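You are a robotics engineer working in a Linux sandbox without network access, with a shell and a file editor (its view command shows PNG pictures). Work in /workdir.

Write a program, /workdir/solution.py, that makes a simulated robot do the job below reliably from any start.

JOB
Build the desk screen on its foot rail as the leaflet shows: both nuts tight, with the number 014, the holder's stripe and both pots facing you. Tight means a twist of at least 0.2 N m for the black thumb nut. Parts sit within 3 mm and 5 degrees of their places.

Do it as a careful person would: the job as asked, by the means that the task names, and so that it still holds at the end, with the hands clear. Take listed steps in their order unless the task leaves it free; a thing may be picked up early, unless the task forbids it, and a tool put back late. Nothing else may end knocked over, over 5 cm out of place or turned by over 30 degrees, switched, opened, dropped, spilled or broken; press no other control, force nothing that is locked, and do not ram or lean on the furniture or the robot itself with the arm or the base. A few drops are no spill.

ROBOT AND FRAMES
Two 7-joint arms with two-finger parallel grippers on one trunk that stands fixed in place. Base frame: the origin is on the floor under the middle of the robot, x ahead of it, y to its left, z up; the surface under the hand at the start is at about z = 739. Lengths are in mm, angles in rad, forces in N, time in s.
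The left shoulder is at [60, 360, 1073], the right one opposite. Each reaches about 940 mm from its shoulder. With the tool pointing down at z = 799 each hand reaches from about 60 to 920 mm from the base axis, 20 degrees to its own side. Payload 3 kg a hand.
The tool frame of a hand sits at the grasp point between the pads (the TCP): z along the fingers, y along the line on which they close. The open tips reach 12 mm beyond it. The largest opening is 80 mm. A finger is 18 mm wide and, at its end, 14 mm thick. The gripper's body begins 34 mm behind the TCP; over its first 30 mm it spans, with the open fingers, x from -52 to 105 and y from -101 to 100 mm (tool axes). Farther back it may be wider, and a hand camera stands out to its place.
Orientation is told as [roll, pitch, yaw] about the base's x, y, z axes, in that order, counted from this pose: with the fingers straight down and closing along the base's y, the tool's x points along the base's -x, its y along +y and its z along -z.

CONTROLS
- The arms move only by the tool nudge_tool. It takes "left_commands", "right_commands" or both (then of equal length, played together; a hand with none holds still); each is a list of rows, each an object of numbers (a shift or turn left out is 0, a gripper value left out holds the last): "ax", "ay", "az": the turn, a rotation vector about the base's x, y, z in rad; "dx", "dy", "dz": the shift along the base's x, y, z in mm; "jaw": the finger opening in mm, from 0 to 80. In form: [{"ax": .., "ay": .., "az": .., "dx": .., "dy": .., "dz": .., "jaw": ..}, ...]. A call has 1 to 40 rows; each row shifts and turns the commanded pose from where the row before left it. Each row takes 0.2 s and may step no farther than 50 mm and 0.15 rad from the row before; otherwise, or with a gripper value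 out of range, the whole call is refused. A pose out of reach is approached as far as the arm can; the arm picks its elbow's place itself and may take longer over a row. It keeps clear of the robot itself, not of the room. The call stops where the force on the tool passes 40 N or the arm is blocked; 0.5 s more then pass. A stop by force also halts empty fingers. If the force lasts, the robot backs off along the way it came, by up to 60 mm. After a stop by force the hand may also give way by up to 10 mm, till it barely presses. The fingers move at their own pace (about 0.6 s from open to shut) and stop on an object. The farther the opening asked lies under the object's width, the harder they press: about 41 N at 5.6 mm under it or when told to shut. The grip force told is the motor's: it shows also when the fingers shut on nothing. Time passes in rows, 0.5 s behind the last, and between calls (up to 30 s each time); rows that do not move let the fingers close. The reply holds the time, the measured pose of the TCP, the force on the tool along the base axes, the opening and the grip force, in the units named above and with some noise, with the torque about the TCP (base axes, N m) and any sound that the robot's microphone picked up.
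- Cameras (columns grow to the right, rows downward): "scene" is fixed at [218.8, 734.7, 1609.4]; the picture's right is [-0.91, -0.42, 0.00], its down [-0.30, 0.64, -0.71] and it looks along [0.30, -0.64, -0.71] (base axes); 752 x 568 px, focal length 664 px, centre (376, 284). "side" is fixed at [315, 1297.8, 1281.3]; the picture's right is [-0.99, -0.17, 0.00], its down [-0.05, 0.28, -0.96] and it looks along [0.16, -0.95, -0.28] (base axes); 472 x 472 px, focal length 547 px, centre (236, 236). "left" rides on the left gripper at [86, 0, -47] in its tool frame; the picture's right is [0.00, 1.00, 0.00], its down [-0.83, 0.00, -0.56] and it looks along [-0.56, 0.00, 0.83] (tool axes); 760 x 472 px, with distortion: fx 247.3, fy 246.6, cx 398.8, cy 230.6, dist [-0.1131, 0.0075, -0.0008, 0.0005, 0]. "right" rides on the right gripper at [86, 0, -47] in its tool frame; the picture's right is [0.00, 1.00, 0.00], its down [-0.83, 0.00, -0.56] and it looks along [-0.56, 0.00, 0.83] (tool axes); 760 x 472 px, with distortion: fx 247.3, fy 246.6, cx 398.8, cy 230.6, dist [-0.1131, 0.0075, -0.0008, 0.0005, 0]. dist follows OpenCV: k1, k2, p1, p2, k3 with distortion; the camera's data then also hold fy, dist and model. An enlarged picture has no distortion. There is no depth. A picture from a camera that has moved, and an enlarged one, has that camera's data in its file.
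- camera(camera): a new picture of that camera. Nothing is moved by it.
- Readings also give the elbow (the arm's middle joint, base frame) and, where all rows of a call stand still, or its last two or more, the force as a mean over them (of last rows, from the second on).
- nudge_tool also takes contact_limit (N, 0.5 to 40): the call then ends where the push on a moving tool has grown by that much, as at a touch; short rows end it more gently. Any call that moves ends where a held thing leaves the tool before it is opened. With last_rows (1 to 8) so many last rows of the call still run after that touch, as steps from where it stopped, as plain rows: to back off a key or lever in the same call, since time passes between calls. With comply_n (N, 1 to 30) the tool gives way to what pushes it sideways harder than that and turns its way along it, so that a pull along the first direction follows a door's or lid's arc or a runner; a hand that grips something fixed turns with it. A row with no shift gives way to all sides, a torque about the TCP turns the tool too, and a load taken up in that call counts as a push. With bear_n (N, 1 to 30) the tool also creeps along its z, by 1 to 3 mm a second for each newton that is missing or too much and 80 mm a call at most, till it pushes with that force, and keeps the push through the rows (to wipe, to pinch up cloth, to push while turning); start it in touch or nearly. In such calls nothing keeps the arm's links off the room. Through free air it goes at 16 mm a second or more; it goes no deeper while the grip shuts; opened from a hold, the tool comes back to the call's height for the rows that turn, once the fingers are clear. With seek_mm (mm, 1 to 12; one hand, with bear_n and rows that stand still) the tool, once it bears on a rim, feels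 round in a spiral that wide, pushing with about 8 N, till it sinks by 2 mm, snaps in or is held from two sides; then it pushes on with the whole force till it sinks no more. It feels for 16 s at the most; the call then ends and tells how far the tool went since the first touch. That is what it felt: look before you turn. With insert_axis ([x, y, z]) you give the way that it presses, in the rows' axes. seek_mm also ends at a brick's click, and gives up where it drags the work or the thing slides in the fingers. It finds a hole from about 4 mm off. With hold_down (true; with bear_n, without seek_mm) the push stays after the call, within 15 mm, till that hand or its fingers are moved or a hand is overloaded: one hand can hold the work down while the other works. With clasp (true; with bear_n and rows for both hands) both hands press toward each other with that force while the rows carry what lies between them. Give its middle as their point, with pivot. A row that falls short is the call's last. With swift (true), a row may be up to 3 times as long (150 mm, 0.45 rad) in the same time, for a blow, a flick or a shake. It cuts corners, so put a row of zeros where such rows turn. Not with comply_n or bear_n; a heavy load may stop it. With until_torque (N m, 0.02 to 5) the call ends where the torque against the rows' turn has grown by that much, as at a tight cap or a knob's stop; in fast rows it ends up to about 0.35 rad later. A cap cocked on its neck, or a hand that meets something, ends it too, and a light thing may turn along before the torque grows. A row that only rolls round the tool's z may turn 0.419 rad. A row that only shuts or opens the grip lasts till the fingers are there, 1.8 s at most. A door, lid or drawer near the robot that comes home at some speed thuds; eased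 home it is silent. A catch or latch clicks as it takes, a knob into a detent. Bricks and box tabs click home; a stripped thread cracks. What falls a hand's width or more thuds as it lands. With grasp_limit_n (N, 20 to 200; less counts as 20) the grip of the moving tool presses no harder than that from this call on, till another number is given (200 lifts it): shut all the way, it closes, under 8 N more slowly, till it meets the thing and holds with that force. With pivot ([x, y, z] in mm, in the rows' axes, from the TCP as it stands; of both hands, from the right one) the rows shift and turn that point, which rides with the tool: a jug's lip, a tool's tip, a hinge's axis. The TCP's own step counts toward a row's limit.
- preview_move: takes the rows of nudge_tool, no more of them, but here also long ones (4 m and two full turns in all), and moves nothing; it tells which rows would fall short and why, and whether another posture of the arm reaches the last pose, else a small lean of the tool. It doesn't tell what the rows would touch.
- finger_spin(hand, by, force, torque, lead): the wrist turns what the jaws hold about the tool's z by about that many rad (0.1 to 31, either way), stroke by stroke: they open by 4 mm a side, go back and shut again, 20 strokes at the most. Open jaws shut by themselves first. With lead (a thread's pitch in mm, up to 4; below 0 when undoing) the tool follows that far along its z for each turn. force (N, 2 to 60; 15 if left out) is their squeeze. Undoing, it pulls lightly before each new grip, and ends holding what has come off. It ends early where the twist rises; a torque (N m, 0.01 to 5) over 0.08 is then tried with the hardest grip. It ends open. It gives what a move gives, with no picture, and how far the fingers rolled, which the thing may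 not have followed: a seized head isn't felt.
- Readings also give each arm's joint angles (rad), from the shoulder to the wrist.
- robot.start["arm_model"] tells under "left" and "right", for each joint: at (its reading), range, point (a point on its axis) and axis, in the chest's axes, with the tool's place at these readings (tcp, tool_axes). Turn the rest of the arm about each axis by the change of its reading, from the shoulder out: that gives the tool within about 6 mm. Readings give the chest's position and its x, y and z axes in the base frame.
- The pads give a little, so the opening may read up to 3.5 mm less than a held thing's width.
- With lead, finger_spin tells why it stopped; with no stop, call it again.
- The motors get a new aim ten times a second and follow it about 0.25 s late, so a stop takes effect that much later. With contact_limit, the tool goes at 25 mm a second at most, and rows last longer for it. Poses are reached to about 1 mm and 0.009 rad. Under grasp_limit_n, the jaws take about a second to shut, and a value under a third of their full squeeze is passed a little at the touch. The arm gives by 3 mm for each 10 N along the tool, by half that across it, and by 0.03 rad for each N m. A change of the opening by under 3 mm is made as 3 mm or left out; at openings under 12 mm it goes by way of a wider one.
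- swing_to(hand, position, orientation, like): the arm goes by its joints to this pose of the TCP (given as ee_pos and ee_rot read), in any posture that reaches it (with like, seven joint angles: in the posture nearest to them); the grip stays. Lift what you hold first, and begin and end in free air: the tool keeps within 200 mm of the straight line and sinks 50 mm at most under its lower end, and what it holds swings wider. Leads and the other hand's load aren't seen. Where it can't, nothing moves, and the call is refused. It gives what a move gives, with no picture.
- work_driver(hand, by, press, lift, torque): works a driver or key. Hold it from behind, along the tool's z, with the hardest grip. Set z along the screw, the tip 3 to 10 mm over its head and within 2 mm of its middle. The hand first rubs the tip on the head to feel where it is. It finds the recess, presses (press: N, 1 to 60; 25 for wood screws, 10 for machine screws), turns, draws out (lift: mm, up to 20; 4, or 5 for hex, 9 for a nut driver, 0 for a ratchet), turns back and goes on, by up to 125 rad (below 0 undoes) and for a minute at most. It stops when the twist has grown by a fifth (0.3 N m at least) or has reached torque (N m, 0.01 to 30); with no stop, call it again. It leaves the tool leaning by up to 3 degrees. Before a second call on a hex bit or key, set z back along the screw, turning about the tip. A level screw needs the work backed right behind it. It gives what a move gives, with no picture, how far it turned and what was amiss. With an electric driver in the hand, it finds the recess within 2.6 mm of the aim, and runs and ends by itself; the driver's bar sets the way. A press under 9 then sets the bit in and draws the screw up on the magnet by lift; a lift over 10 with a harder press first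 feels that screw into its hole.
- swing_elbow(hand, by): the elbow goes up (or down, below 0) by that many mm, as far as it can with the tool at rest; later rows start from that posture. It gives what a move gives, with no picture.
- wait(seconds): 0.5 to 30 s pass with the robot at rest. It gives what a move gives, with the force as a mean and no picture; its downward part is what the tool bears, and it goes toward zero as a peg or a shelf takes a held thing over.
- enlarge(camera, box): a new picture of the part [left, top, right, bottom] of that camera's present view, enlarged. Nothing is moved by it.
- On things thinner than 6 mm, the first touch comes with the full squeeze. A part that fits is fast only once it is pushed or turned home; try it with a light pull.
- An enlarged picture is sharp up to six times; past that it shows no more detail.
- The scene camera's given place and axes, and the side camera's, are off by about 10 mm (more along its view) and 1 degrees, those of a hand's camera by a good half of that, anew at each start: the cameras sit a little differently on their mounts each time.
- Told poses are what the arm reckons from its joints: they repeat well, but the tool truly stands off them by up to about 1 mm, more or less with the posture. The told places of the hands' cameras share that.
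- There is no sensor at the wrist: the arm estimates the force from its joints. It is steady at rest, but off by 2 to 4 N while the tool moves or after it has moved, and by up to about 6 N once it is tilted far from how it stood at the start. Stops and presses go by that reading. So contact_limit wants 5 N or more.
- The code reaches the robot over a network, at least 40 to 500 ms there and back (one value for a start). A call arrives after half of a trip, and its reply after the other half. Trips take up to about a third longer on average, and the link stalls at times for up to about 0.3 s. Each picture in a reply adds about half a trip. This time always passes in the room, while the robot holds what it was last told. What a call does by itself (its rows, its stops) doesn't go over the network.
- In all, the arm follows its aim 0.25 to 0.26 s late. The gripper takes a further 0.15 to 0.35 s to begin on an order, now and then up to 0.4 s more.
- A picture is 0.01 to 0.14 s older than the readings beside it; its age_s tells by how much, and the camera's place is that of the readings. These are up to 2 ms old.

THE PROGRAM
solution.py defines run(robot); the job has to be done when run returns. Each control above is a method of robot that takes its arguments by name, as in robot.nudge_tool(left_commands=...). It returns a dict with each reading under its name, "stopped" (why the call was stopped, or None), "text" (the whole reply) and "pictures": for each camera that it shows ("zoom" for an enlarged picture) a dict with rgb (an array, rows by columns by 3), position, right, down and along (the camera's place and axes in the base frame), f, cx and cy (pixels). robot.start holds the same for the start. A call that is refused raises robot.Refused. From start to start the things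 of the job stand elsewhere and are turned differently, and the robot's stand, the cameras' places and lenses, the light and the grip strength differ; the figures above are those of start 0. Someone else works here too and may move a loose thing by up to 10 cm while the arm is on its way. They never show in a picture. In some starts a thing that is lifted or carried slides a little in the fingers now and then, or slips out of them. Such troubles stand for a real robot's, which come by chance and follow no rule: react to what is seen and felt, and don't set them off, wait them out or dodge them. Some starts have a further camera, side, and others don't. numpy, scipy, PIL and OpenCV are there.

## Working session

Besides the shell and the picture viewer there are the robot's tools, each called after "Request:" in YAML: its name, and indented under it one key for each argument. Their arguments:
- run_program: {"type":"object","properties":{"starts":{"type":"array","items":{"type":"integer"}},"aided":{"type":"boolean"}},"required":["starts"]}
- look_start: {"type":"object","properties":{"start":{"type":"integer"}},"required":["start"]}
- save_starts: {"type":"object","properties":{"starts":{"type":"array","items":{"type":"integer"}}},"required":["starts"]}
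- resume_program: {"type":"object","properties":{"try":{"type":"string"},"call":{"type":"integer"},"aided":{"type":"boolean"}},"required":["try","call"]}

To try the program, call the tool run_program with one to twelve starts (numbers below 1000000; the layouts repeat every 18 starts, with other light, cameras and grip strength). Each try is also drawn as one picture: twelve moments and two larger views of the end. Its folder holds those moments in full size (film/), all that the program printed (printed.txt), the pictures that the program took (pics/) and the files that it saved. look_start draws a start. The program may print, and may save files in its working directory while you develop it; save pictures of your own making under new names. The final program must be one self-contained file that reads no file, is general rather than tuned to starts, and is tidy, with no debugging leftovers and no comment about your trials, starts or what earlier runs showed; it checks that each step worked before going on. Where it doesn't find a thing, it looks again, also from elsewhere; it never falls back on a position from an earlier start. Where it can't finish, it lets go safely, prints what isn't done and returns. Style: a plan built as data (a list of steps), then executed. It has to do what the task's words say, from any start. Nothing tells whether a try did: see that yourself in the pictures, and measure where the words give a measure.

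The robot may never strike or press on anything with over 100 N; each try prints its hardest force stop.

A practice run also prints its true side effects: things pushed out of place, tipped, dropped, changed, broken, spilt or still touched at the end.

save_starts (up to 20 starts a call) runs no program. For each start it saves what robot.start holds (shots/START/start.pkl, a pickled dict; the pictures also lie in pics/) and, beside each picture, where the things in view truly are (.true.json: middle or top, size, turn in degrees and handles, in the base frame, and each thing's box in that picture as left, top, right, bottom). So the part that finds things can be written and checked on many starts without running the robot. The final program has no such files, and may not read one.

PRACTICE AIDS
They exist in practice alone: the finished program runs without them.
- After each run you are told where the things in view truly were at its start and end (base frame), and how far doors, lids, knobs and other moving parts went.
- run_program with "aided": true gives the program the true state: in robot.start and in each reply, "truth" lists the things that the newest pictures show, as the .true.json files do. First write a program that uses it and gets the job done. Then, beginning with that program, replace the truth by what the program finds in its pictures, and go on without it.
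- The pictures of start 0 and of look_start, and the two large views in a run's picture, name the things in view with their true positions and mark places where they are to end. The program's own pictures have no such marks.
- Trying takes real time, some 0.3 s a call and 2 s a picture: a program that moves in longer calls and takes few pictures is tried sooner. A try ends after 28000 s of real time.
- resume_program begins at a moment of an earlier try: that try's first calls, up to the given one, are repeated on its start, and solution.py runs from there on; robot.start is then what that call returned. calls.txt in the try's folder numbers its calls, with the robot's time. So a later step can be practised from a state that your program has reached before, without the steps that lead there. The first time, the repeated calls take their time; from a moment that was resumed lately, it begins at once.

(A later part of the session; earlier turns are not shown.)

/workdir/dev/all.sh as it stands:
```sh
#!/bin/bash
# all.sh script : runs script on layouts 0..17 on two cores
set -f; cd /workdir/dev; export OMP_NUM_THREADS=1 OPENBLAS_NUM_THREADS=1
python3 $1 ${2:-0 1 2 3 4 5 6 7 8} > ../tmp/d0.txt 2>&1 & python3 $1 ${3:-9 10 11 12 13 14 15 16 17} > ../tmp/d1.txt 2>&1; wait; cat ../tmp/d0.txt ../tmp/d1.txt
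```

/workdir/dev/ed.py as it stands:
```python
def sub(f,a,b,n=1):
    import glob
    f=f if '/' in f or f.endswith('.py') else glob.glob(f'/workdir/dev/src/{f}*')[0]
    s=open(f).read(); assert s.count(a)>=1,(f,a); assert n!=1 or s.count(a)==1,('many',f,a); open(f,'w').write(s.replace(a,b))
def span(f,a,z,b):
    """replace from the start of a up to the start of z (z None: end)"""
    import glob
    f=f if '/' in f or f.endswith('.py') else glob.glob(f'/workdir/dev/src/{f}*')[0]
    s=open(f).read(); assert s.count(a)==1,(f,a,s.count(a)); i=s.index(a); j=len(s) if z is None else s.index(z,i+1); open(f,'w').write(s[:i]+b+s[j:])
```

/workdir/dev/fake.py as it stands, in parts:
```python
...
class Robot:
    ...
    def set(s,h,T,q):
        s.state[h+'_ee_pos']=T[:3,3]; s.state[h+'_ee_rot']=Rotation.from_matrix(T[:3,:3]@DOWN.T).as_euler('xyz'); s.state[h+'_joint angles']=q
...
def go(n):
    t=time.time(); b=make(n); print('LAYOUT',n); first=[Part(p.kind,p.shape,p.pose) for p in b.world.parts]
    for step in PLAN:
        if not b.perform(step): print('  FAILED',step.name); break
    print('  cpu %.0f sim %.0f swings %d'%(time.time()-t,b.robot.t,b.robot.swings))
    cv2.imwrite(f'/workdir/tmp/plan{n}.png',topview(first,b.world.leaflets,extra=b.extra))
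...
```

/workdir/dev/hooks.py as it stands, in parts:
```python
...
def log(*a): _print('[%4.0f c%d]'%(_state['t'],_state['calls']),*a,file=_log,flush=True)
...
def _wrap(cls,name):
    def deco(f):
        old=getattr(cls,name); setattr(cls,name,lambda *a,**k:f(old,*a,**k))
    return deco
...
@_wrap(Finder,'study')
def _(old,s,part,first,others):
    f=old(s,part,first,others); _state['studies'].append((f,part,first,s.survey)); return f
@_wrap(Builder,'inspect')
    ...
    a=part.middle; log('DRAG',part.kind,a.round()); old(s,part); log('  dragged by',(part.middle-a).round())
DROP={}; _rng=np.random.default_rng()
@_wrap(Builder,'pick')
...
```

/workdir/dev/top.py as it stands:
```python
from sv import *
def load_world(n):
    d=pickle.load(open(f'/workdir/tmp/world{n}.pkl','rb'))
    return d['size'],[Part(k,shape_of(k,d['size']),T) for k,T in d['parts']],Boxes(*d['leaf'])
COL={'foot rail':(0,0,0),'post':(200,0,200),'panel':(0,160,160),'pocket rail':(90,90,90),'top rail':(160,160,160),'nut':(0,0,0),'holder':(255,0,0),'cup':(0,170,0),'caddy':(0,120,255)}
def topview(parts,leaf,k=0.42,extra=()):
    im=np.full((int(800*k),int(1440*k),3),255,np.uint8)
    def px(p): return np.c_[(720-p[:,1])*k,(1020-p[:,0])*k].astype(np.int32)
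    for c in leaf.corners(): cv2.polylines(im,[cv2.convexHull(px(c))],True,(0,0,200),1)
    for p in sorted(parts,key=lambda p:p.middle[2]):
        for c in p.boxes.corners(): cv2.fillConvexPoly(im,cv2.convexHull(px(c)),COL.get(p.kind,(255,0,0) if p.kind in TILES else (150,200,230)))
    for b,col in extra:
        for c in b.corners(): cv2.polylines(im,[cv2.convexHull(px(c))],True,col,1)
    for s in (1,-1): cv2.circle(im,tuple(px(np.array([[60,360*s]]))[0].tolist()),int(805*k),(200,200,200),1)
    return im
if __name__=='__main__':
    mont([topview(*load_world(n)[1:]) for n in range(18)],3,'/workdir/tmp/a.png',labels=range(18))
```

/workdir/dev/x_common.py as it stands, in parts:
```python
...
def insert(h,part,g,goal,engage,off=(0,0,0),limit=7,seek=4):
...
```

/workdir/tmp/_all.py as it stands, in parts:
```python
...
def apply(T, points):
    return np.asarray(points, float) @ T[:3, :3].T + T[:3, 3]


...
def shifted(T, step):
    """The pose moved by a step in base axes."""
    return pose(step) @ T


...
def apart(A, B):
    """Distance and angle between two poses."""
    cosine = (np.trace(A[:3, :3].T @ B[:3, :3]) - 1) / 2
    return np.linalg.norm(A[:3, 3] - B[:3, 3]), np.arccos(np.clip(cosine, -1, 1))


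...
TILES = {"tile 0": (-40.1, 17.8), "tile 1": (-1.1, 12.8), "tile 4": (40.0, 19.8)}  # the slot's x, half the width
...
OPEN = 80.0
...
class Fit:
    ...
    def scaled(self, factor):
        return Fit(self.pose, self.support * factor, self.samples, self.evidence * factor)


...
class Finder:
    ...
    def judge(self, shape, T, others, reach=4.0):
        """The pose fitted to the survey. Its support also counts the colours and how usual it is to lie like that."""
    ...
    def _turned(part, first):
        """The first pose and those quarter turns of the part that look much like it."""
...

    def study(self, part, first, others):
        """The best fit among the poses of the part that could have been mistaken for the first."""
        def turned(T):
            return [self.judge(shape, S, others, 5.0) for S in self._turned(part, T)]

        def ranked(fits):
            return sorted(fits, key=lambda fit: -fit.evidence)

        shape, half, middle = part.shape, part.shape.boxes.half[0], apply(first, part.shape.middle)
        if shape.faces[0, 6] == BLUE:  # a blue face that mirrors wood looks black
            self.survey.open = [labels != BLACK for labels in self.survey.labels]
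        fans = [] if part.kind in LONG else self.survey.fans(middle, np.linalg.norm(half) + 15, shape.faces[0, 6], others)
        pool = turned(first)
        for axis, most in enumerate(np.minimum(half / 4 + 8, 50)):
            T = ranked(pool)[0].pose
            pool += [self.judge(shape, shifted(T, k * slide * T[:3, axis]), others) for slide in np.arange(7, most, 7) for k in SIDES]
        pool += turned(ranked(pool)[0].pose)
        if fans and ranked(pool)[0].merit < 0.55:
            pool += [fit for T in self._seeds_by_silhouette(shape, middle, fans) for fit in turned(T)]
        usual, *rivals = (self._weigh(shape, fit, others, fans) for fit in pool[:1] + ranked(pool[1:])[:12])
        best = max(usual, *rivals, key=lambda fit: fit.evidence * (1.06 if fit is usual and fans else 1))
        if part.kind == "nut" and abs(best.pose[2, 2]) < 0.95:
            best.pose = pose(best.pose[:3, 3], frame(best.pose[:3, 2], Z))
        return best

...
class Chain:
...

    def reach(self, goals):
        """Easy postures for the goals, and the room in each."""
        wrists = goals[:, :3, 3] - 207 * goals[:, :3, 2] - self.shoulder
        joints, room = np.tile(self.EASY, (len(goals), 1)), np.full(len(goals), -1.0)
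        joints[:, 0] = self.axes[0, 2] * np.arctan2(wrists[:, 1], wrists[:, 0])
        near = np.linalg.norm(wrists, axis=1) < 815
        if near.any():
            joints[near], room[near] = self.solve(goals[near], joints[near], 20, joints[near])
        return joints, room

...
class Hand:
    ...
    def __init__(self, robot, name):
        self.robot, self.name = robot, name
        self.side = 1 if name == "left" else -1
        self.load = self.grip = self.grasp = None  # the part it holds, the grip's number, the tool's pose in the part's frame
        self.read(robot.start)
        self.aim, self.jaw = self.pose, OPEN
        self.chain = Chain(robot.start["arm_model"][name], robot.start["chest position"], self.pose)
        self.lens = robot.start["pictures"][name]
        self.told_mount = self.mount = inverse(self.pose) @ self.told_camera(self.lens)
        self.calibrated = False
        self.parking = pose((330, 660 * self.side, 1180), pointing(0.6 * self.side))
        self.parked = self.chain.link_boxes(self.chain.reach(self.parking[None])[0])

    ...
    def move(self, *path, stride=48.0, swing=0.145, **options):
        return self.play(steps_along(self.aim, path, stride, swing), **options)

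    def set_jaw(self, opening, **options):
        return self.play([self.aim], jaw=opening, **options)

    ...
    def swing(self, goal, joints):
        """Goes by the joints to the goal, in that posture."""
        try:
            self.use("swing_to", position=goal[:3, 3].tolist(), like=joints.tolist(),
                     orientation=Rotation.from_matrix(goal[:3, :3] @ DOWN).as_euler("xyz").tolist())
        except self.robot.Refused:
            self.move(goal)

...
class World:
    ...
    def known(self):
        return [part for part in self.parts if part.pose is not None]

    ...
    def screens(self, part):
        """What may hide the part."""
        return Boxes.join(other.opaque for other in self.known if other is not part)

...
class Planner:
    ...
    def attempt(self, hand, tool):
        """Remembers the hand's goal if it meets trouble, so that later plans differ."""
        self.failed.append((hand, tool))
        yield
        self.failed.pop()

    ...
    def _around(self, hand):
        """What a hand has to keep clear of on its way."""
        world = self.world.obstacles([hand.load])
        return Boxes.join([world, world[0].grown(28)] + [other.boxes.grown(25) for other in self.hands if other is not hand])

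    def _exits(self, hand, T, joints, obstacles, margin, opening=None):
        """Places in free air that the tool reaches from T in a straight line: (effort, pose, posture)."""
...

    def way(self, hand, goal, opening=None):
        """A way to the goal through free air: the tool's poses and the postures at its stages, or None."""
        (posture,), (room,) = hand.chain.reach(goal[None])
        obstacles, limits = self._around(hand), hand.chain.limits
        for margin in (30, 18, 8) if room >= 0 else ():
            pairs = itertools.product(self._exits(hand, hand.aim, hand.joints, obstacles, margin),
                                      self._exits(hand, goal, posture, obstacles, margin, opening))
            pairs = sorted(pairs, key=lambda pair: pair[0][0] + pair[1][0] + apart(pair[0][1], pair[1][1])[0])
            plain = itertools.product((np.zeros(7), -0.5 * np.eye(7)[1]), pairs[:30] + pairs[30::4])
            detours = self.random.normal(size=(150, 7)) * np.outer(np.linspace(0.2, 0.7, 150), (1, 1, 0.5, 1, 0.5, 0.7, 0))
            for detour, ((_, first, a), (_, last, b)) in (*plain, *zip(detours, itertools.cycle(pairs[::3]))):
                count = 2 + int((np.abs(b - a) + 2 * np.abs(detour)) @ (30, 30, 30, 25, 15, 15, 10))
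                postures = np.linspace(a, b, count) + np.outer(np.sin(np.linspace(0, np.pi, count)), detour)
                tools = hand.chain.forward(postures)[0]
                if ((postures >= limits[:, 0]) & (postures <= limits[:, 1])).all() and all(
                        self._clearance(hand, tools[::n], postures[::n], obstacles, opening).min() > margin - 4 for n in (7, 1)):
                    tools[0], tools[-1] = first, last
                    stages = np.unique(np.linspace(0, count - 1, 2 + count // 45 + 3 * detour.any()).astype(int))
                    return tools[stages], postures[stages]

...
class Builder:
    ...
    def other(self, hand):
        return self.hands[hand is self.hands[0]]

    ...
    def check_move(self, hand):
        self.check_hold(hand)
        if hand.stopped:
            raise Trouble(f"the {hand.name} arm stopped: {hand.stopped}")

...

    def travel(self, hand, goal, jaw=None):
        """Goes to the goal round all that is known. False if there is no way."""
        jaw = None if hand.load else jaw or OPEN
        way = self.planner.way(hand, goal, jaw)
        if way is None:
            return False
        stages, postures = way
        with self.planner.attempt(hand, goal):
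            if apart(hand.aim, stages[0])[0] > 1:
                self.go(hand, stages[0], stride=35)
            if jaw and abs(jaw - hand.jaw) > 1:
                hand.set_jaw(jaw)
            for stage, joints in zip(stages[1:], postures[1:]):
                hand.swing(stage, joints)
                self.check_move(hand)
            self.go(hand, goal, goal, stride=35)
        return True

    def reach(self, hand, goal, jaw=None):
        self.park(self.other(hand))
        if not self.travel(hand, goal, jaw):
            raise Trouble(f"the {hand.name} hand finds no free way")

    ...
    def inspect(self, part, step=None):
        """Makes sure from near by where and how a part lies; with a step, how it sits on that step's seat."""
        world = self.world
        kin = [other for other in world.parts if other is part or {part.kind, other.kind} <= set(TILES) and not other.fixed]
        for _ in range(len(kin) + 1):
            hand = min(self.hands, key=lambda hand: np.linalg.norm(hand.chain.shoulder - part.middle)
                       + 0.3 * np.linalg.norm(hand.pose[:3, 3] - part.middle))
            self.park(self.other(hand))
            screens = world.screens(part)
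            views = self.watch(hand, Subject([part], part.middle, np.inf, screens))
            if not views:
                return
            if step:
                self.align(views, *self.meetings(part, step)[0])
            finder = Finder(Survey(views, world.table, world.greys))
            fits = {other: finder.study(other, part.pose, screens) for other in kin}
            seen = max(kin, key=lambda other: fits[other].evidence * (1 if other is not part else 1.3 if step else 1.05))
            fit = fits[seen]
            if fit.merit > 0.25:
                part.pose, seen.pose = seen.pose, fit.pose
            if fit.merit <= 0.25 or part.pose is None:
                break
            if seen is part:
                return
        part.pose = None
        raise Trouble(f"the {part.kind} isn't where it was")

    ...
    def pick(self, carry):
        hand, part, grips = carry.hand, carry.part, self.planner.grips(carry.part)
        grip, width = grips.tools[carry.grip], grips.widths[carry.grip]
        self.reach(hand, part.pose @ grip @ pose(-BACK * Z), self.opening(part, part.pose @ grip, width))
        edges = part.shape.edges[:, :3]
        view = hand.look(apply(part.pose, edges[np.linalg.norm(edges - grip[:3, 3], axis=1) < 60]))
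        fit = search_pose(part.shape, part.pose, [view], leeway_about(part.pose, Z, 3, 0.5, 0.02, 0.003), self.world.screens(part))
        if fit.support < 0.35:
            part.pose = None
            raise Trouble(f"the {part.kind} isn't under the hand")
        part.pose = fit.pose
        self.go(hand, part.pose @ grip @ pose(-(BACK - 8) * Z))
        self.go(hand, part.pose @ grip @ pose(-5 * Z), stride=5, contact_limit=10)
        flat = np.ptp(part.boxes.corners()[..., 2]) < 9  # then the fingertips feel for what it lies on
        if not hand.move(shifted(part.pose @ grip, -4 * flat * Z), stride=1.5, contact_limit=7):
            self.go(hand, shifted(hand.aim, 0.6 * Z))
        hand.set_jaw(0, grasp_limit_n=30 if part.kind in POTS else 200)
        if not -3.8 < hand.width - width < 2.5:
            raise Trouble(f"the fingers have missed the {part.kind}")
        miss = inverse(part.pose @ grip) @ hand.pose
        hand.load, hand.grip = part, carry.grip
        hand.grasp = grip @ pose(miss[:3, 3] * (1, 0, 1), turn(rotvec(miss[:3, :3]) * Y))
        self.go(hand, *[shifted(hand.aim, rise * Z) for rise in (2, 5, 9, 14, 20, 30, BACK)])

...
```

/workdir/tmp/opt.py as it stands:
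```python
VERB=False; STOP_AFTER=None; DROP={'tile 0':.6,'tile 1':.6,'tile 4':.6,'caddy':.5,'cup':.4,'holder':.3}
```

```bash
cd /workdir/dev; cp -r src ../tmp/src_ctx8; cat ed.py; cat > ../tmp/e.py <<'E'
import sys; sys.path.insert(0,'/workdir/dev')
from ed import *
span('70','    def travel(','    def reach(','''    def set_out(self, hand, goal, jaw):
        """Takes the hand out into free air. Gives the rest of a way to the goal from the posture it has there, or None."""
        if self.planner.cornered(hand):
            hand.move(hand.entry, stride=5, contact_limit=10)
        for _ in range(3):
            way = self.planner.way(hand, goal, jaw)
            if way is None:
                break
            (stage, joints), *rest = way
            if apart(hand.aim, stage)[0] > 1:
                self.go(hand, stage, stride=35)
            if np.abs(hand.joints - joints).max() < 0.4:
                return rest

    def travel(self, hand, goal, jaw=None):
        """Goes to the goal round all that is known. False if there is no way."""
        jaw = None if hand.load else jaw or OPEN
        with self.planner.attempt(hand, goal):
            way = self.set_out(hand, goal, jaw)
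            if way is None:
                return False
            if jaw and abs(jaw - hand.jaw) > 1:
                hand.set_jaw(jaw)
            for hand.entry, joints in way:
                hand.swing(hand.entry, joints)
                self.check_move(hand)
            self.go(hand, goal, goal, stride=35)
        return True

''')
sub('70','''            for hand.entry, joints in way:
                hand.swing(hand.entry, joints)
''','''            for stage, joints in way:
                hand.swing(stage, joints)
''')
sub('40','''        """Goes by the joints to the goal, in that posture."""
''','''        """Goes by the joints to a goal in free air, in that posture."""
        self.entry = goal
''')
sub('40','''        self.aim, self.jaw = self.pose, OPEN
''','''        self.aim, self.jaw = self.pose, OPEN
        self.entry = self.pose  # where it last was in free air
''')
sub('60','''                    return tools[stages], postures[stages]''','''                    return list(zip(tools[stages], postures[stages]))''')
sub('60','''    def way(self''','''    def cornered(self, hand):
        """Whether no straight line is seen to lead the hand out into free air."""
        return not self._exits(hand, hand.aim, hand.joints, self._around(hand), 8)

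    def way(self''')
sub('70','''        if not -3.8 < hand.width - width < 2.5:''','''        if not max(width - 5.8, 1.5) < hand.width < width + 2.5:''')
sub('37','''    def study(self, part, first, others):
        """The best fit among the poses of the part that could have been mistaken for the first."""
        def turned(T):
            return [self.judge(shape, S, others, 5.0) for S in self._turned(part, T)]
''','''    def study(self, part, first, others, twins):
        """The best fit among the poses of the part that could have been mistaken for the first, away from its twins."""
        def judged(T, reach):
            fit = self.judge(shape, T, others, reach)
            return fit.scaled(all(np.linalg.norm(apply(fit.pose, shape.middle) - twin.middle) > 18 for twin in twins))

        def turned(T):
            return [judged(S, 5.0) for S in self._turned(part, T)]
''')
sub('37','''pool += [self.judge(shape, shifted(T, k * slide * T[:3, axis]), others) for''','''pool += [judged(shifted(T, k * slide * T[:3, axis]), 4.0) for''')
sub('70','''        kin = [other for other in world.parts if other is part or {part.kind, other.kind} <= set(TILES) and not other.fixed]
''','''        tiles = [other for other in world.parts if other is not part and {part.kind, other.kind} <= set(TILES)]
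        kin, twins = [part] + [tile for tile in tiles if not tile.fixed], [tile for tile in tiles if tile.fixed]
''')
sub('70','finder.study(other, part.pose, screens)','finder.study(other, part.pose, screens, twins)')
E
python3 ../tmp/e.py; grep -n "\.way\b\|\.way(\|study(" *.py | cut -c1-170; sed -n 1,60p fake.py | cut -c1-200
```

```text
def sub(f,a,b,n=1):
    import glob
    f=f if '/' in f or f.endswith('.py') else glob.glob(f'/workdir/dev/src/{f}*')[0]
    s=open(f).read(); assert s.count(a)>=1,(f,a); assert n!=1 or s.count(a)==1,('many',f,a); open(f,'w').write(s.replace(a,b))
def span(f,a,z,b):
    """replace from the start of a up to the start of z (z None: end)"""
    import glob
    f=f if '/' in f or f.endswith('.py') else glob.glob(f'/workdir/dev/src/{f}*')[0]
    s=open(f).read(); assert s.count(a)==1,(f,a,s.count(a)); i=s.index(a); j=len(s) if z is None else s.index(z,i+1); open(f,'w').write(s[:i]+b+s[j:])
dbgway.py:3:old=Planner.way
dbgway.py:10:Planner.way=way
st.py:18:    fits=[(F.study(o,part.pose,w.screens(part)),o) for o in kin]; fit,seen=max(fits,key=lambda x:x[0].evidence*(1.1 if x[1] is part else 1))
"""Kinematic stand-in for the robot, to test the planner offline."""
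from top import *
from det import NAMES
def true_world(n):
    size,parts,L=load_world(n); tr=truth(n); table=parts[0].pose[2,3]
    out=[parts[0]]
    for kind in KIT+STANDS:
        if any(p.kind==kind for p in out): continue
        for t in [t for t in tr if t['name']==NAMES.get(kind,kind)]:
            sh=shape_of(kind,size); near=min([p for p in parts if p.kind==kind],key=lambda p:np.linalg.norm(p.middle-t['centre']))
            if t['tilt']<1:
                T=pose(t['centre'],turn(np.radians(t['yaw'])*Z))@pose(-sh.hull.middle[0]); S=on_table(sh,T,table,2.5); T=T if S is None else S
            else:
                T=near.pose
                if kind=='holder' and t['tilt']<45 and np.cos(np.radians(t['yaw'])-np.arctan2(T[1,0],T[0,0]))<0: T=T@pose(R=turn(np.pi*Z))
            out.append(Part(kind,sh,T))
    out[0].fixed=True
    return size,table,out,L
class Robot:
    class Refused(Exception): pass
    def __init__(s,n):
        s.start=pickle.load(open(f'/workdir/shots/{n}/start.pkl','rb')); s.state={k:v for k,v in s.start.items()}; s.t=0; s.swings=0
    def set(s,h,T,q):
        s.state[h+'_ee_pos']=T[:3,3]; s.state[h+'_ee_rot']=Rotation.from_matrix(T[:3,:3]@DOWN.T).as_euler('xyz'); s.state[h+'_joint angles']=q
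    def nudge_tool(s,left_commands=None,right_commands=None,**kw):
        s.state['stopped']='twist' if 'until_torque' in kw else None
        for h,rows in zip(s.b.hands,(left_commands,right_commands)):
            if not rows: continue
            s.t+=0.7+0.2*len(rows); T=h.aim.copy(); q=h.joints
            for r in rows[:3] if 'until_torque' in kw else rows:
                T=pose(T[:3,3]+[r['dx'],r['dy'],r['dz']],turn([r['ax'],r['ay'],r['az']])@T[:3,:3])
                assert np.linalg.norm([r['dx'],r['dy'],r['dz']])<=50 and np.linalg.norm([r['ax'],r['ay'],r['az']])<=.15
                (q,),(room,)=h.chain.solve(T[None],q[None],6)
                if 'jaw' in r: s.state[h.name+'_gripper_width']=r['jaw'] or s.width
                if room<-0.5: T=h.chain.forward(q[None])[0][0]; print('   short',h.name,q); break
            s.set(h.name,T,q)
        return s.state
    def swing_to(s,hand,position,orientation,like):
        h=s.b.hands[hand=='right']; T=pose(position,Rotation.from_euler('xyz',orientation).as_matrix()@DOWN); s.swings+=1; s.t+=3
        s.set(hand,T,h.chain.solve(T[None],np.array([like]),10)[0][0]); return s.state
    def finger_spin(s,**k): s.state['stopped']='twist'; return s.state
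class Fake(Builder):
    def survey(s): 
        if not s.surveys: move_together({h:h.parking for h in s.hands})
        s.surveys+=1
    def inspect(s,part,step=None):
        hand=min(s.hands,key=lambda hand: np.linalg.norm(hand.chain.shoulder-part.middle)+.3*np.linalg.norm(hand.pose[:3,3]-part.middle)); s.park(s.other(hand))
        if part.kind=='nut' and abs(part.pose[2,2])<.95: part.pose=pose(part.pose[:3,3],frame(part.pose[:3,2],Z))
        s.watch(hand,Subject([part],part.middle,np.inf,s.world.screens(part)))
    def watch(s,hand,subject,count=2):
        v=Builder.watch(s,hand,subject,count); T=subject.pieces[0][0].pose
        sd=np.sqrt(np.trace(np.linalg.inv(sum(subject.insight(x.camera) for x in v)),axis1=1,axis2=2)) if v else np.array([99])
        if len(v)<count or VERBOSE: print('   views',subject.pieces[0][0].kind,len(subject.pieces),hand.name[0],sd,*[((x.eye-subject.points.mean(0))@T[:3,:3]).round() for x in v])
        return v
    def screw(s,*a): pass
    def drag(s,part): 
        print('  DRAG',part.kind); s.drags=getattr(s,'drags',0)+1; assert s.drags<4; Builder.drag(s,part)
    def carry_out(s,c,step):
        g=s.planner.grips(c.part); a,b=c.part.pose@g.tools[c.grip],c.goal@g.tools[c.grip]; s.robot.width=g.widths[c.grip]
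        tilt=lambda T:np.degrees(np.arccos(np.clip(-T[2,2],-1,1)))
```

```bash
cd /workdir/dev; cat > ../tmp/e.py <<'E'
import sys; sys.path.insert(0,'/workdir/dev')
from ed import *
sub('37','twin.middle) > 18','twin.middle) > 26')
sub('st.py','w.screens(part)),o)','w.screens(part),[]),o)')
sub('hooks.py','''def _(old,s,part,first,others):
    f=old(s,part,first,others);''','''def _(old,s,part,first,*a):
    f=old(s,part,first,*a);''')
sub('hooks.py','DROP={};','''@_wrap(Planner,'way')
def _(old,s,hand,goal,*a):
    r=old(s,hand,goal,*a); k=(hand.name,goal.tobytes())
    if r is None: log('  NOWAY',hand.name,hand.aim[:3,3].round(),goal[:3,3].round())
    elif _state.get('way',(0,))[0]==k and _state['calls']-_state['way'][2]<3: log('  REPLAN',hand.name,hand.joints*10,_state['way'][1]*10)
    if r: _state['way']=k,r[0][1],_state['calls']
    return r
@_wrap(Planner,'cornered')
def _(old,s,hand):
    r=old(s,hand)
    if r: log('  CORNERED',hand.name,hand.aim[:3,3].round(),hand.joints*10,hand.entry[:3,3].round())
    return r
DROP={};''')
E
python3 ../tmp/e.py; echo "VERB=False; STOP_AFTER=None" > ../tmp/opt.py; ./build.sh hooks.py ../tmp/opt.py; time ./all.sh fake.py "0 4" "12 17" 2>&1 | tail -12
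```

```text
2530 /workdir/solution.py
  holder      holder      l w17 tilt 23>68 at [-60.   5.   8.] cost 19.3 to [442. 383.] up [-1.  0.  0.]
  holder      holder      l w25 tilt 68>22 at [-1.  0. 18.] cost 8.3 SEAT
  cpu 66 sim 1626 swings 323
LAYOUT 4
  cpu 69 sim 1496 swings 290
LAYOUT 12
  right nut   nut         r w25 tilt 0>0 at [-1.  2. 15.] cost 15.3 to [ 523. -254.] up [0. 0. 1.]
  caddy       caddy       r w52 tilt 28>28 at [  0. -10.  29.] cost 8.3 SEAT
  cpu 44 sim 1336 swings 270
LAYOUT 17
  right nut   nut         r w25 tilt 0>0 at [ 2.  2. 20.] cost 19.6 to [ 659. -517.] up [0. 0. 1.]
  cpu 54 sim 1469 swings 298
real	2m15.915s
user	3m50.523s
sys	0m2.011s
```

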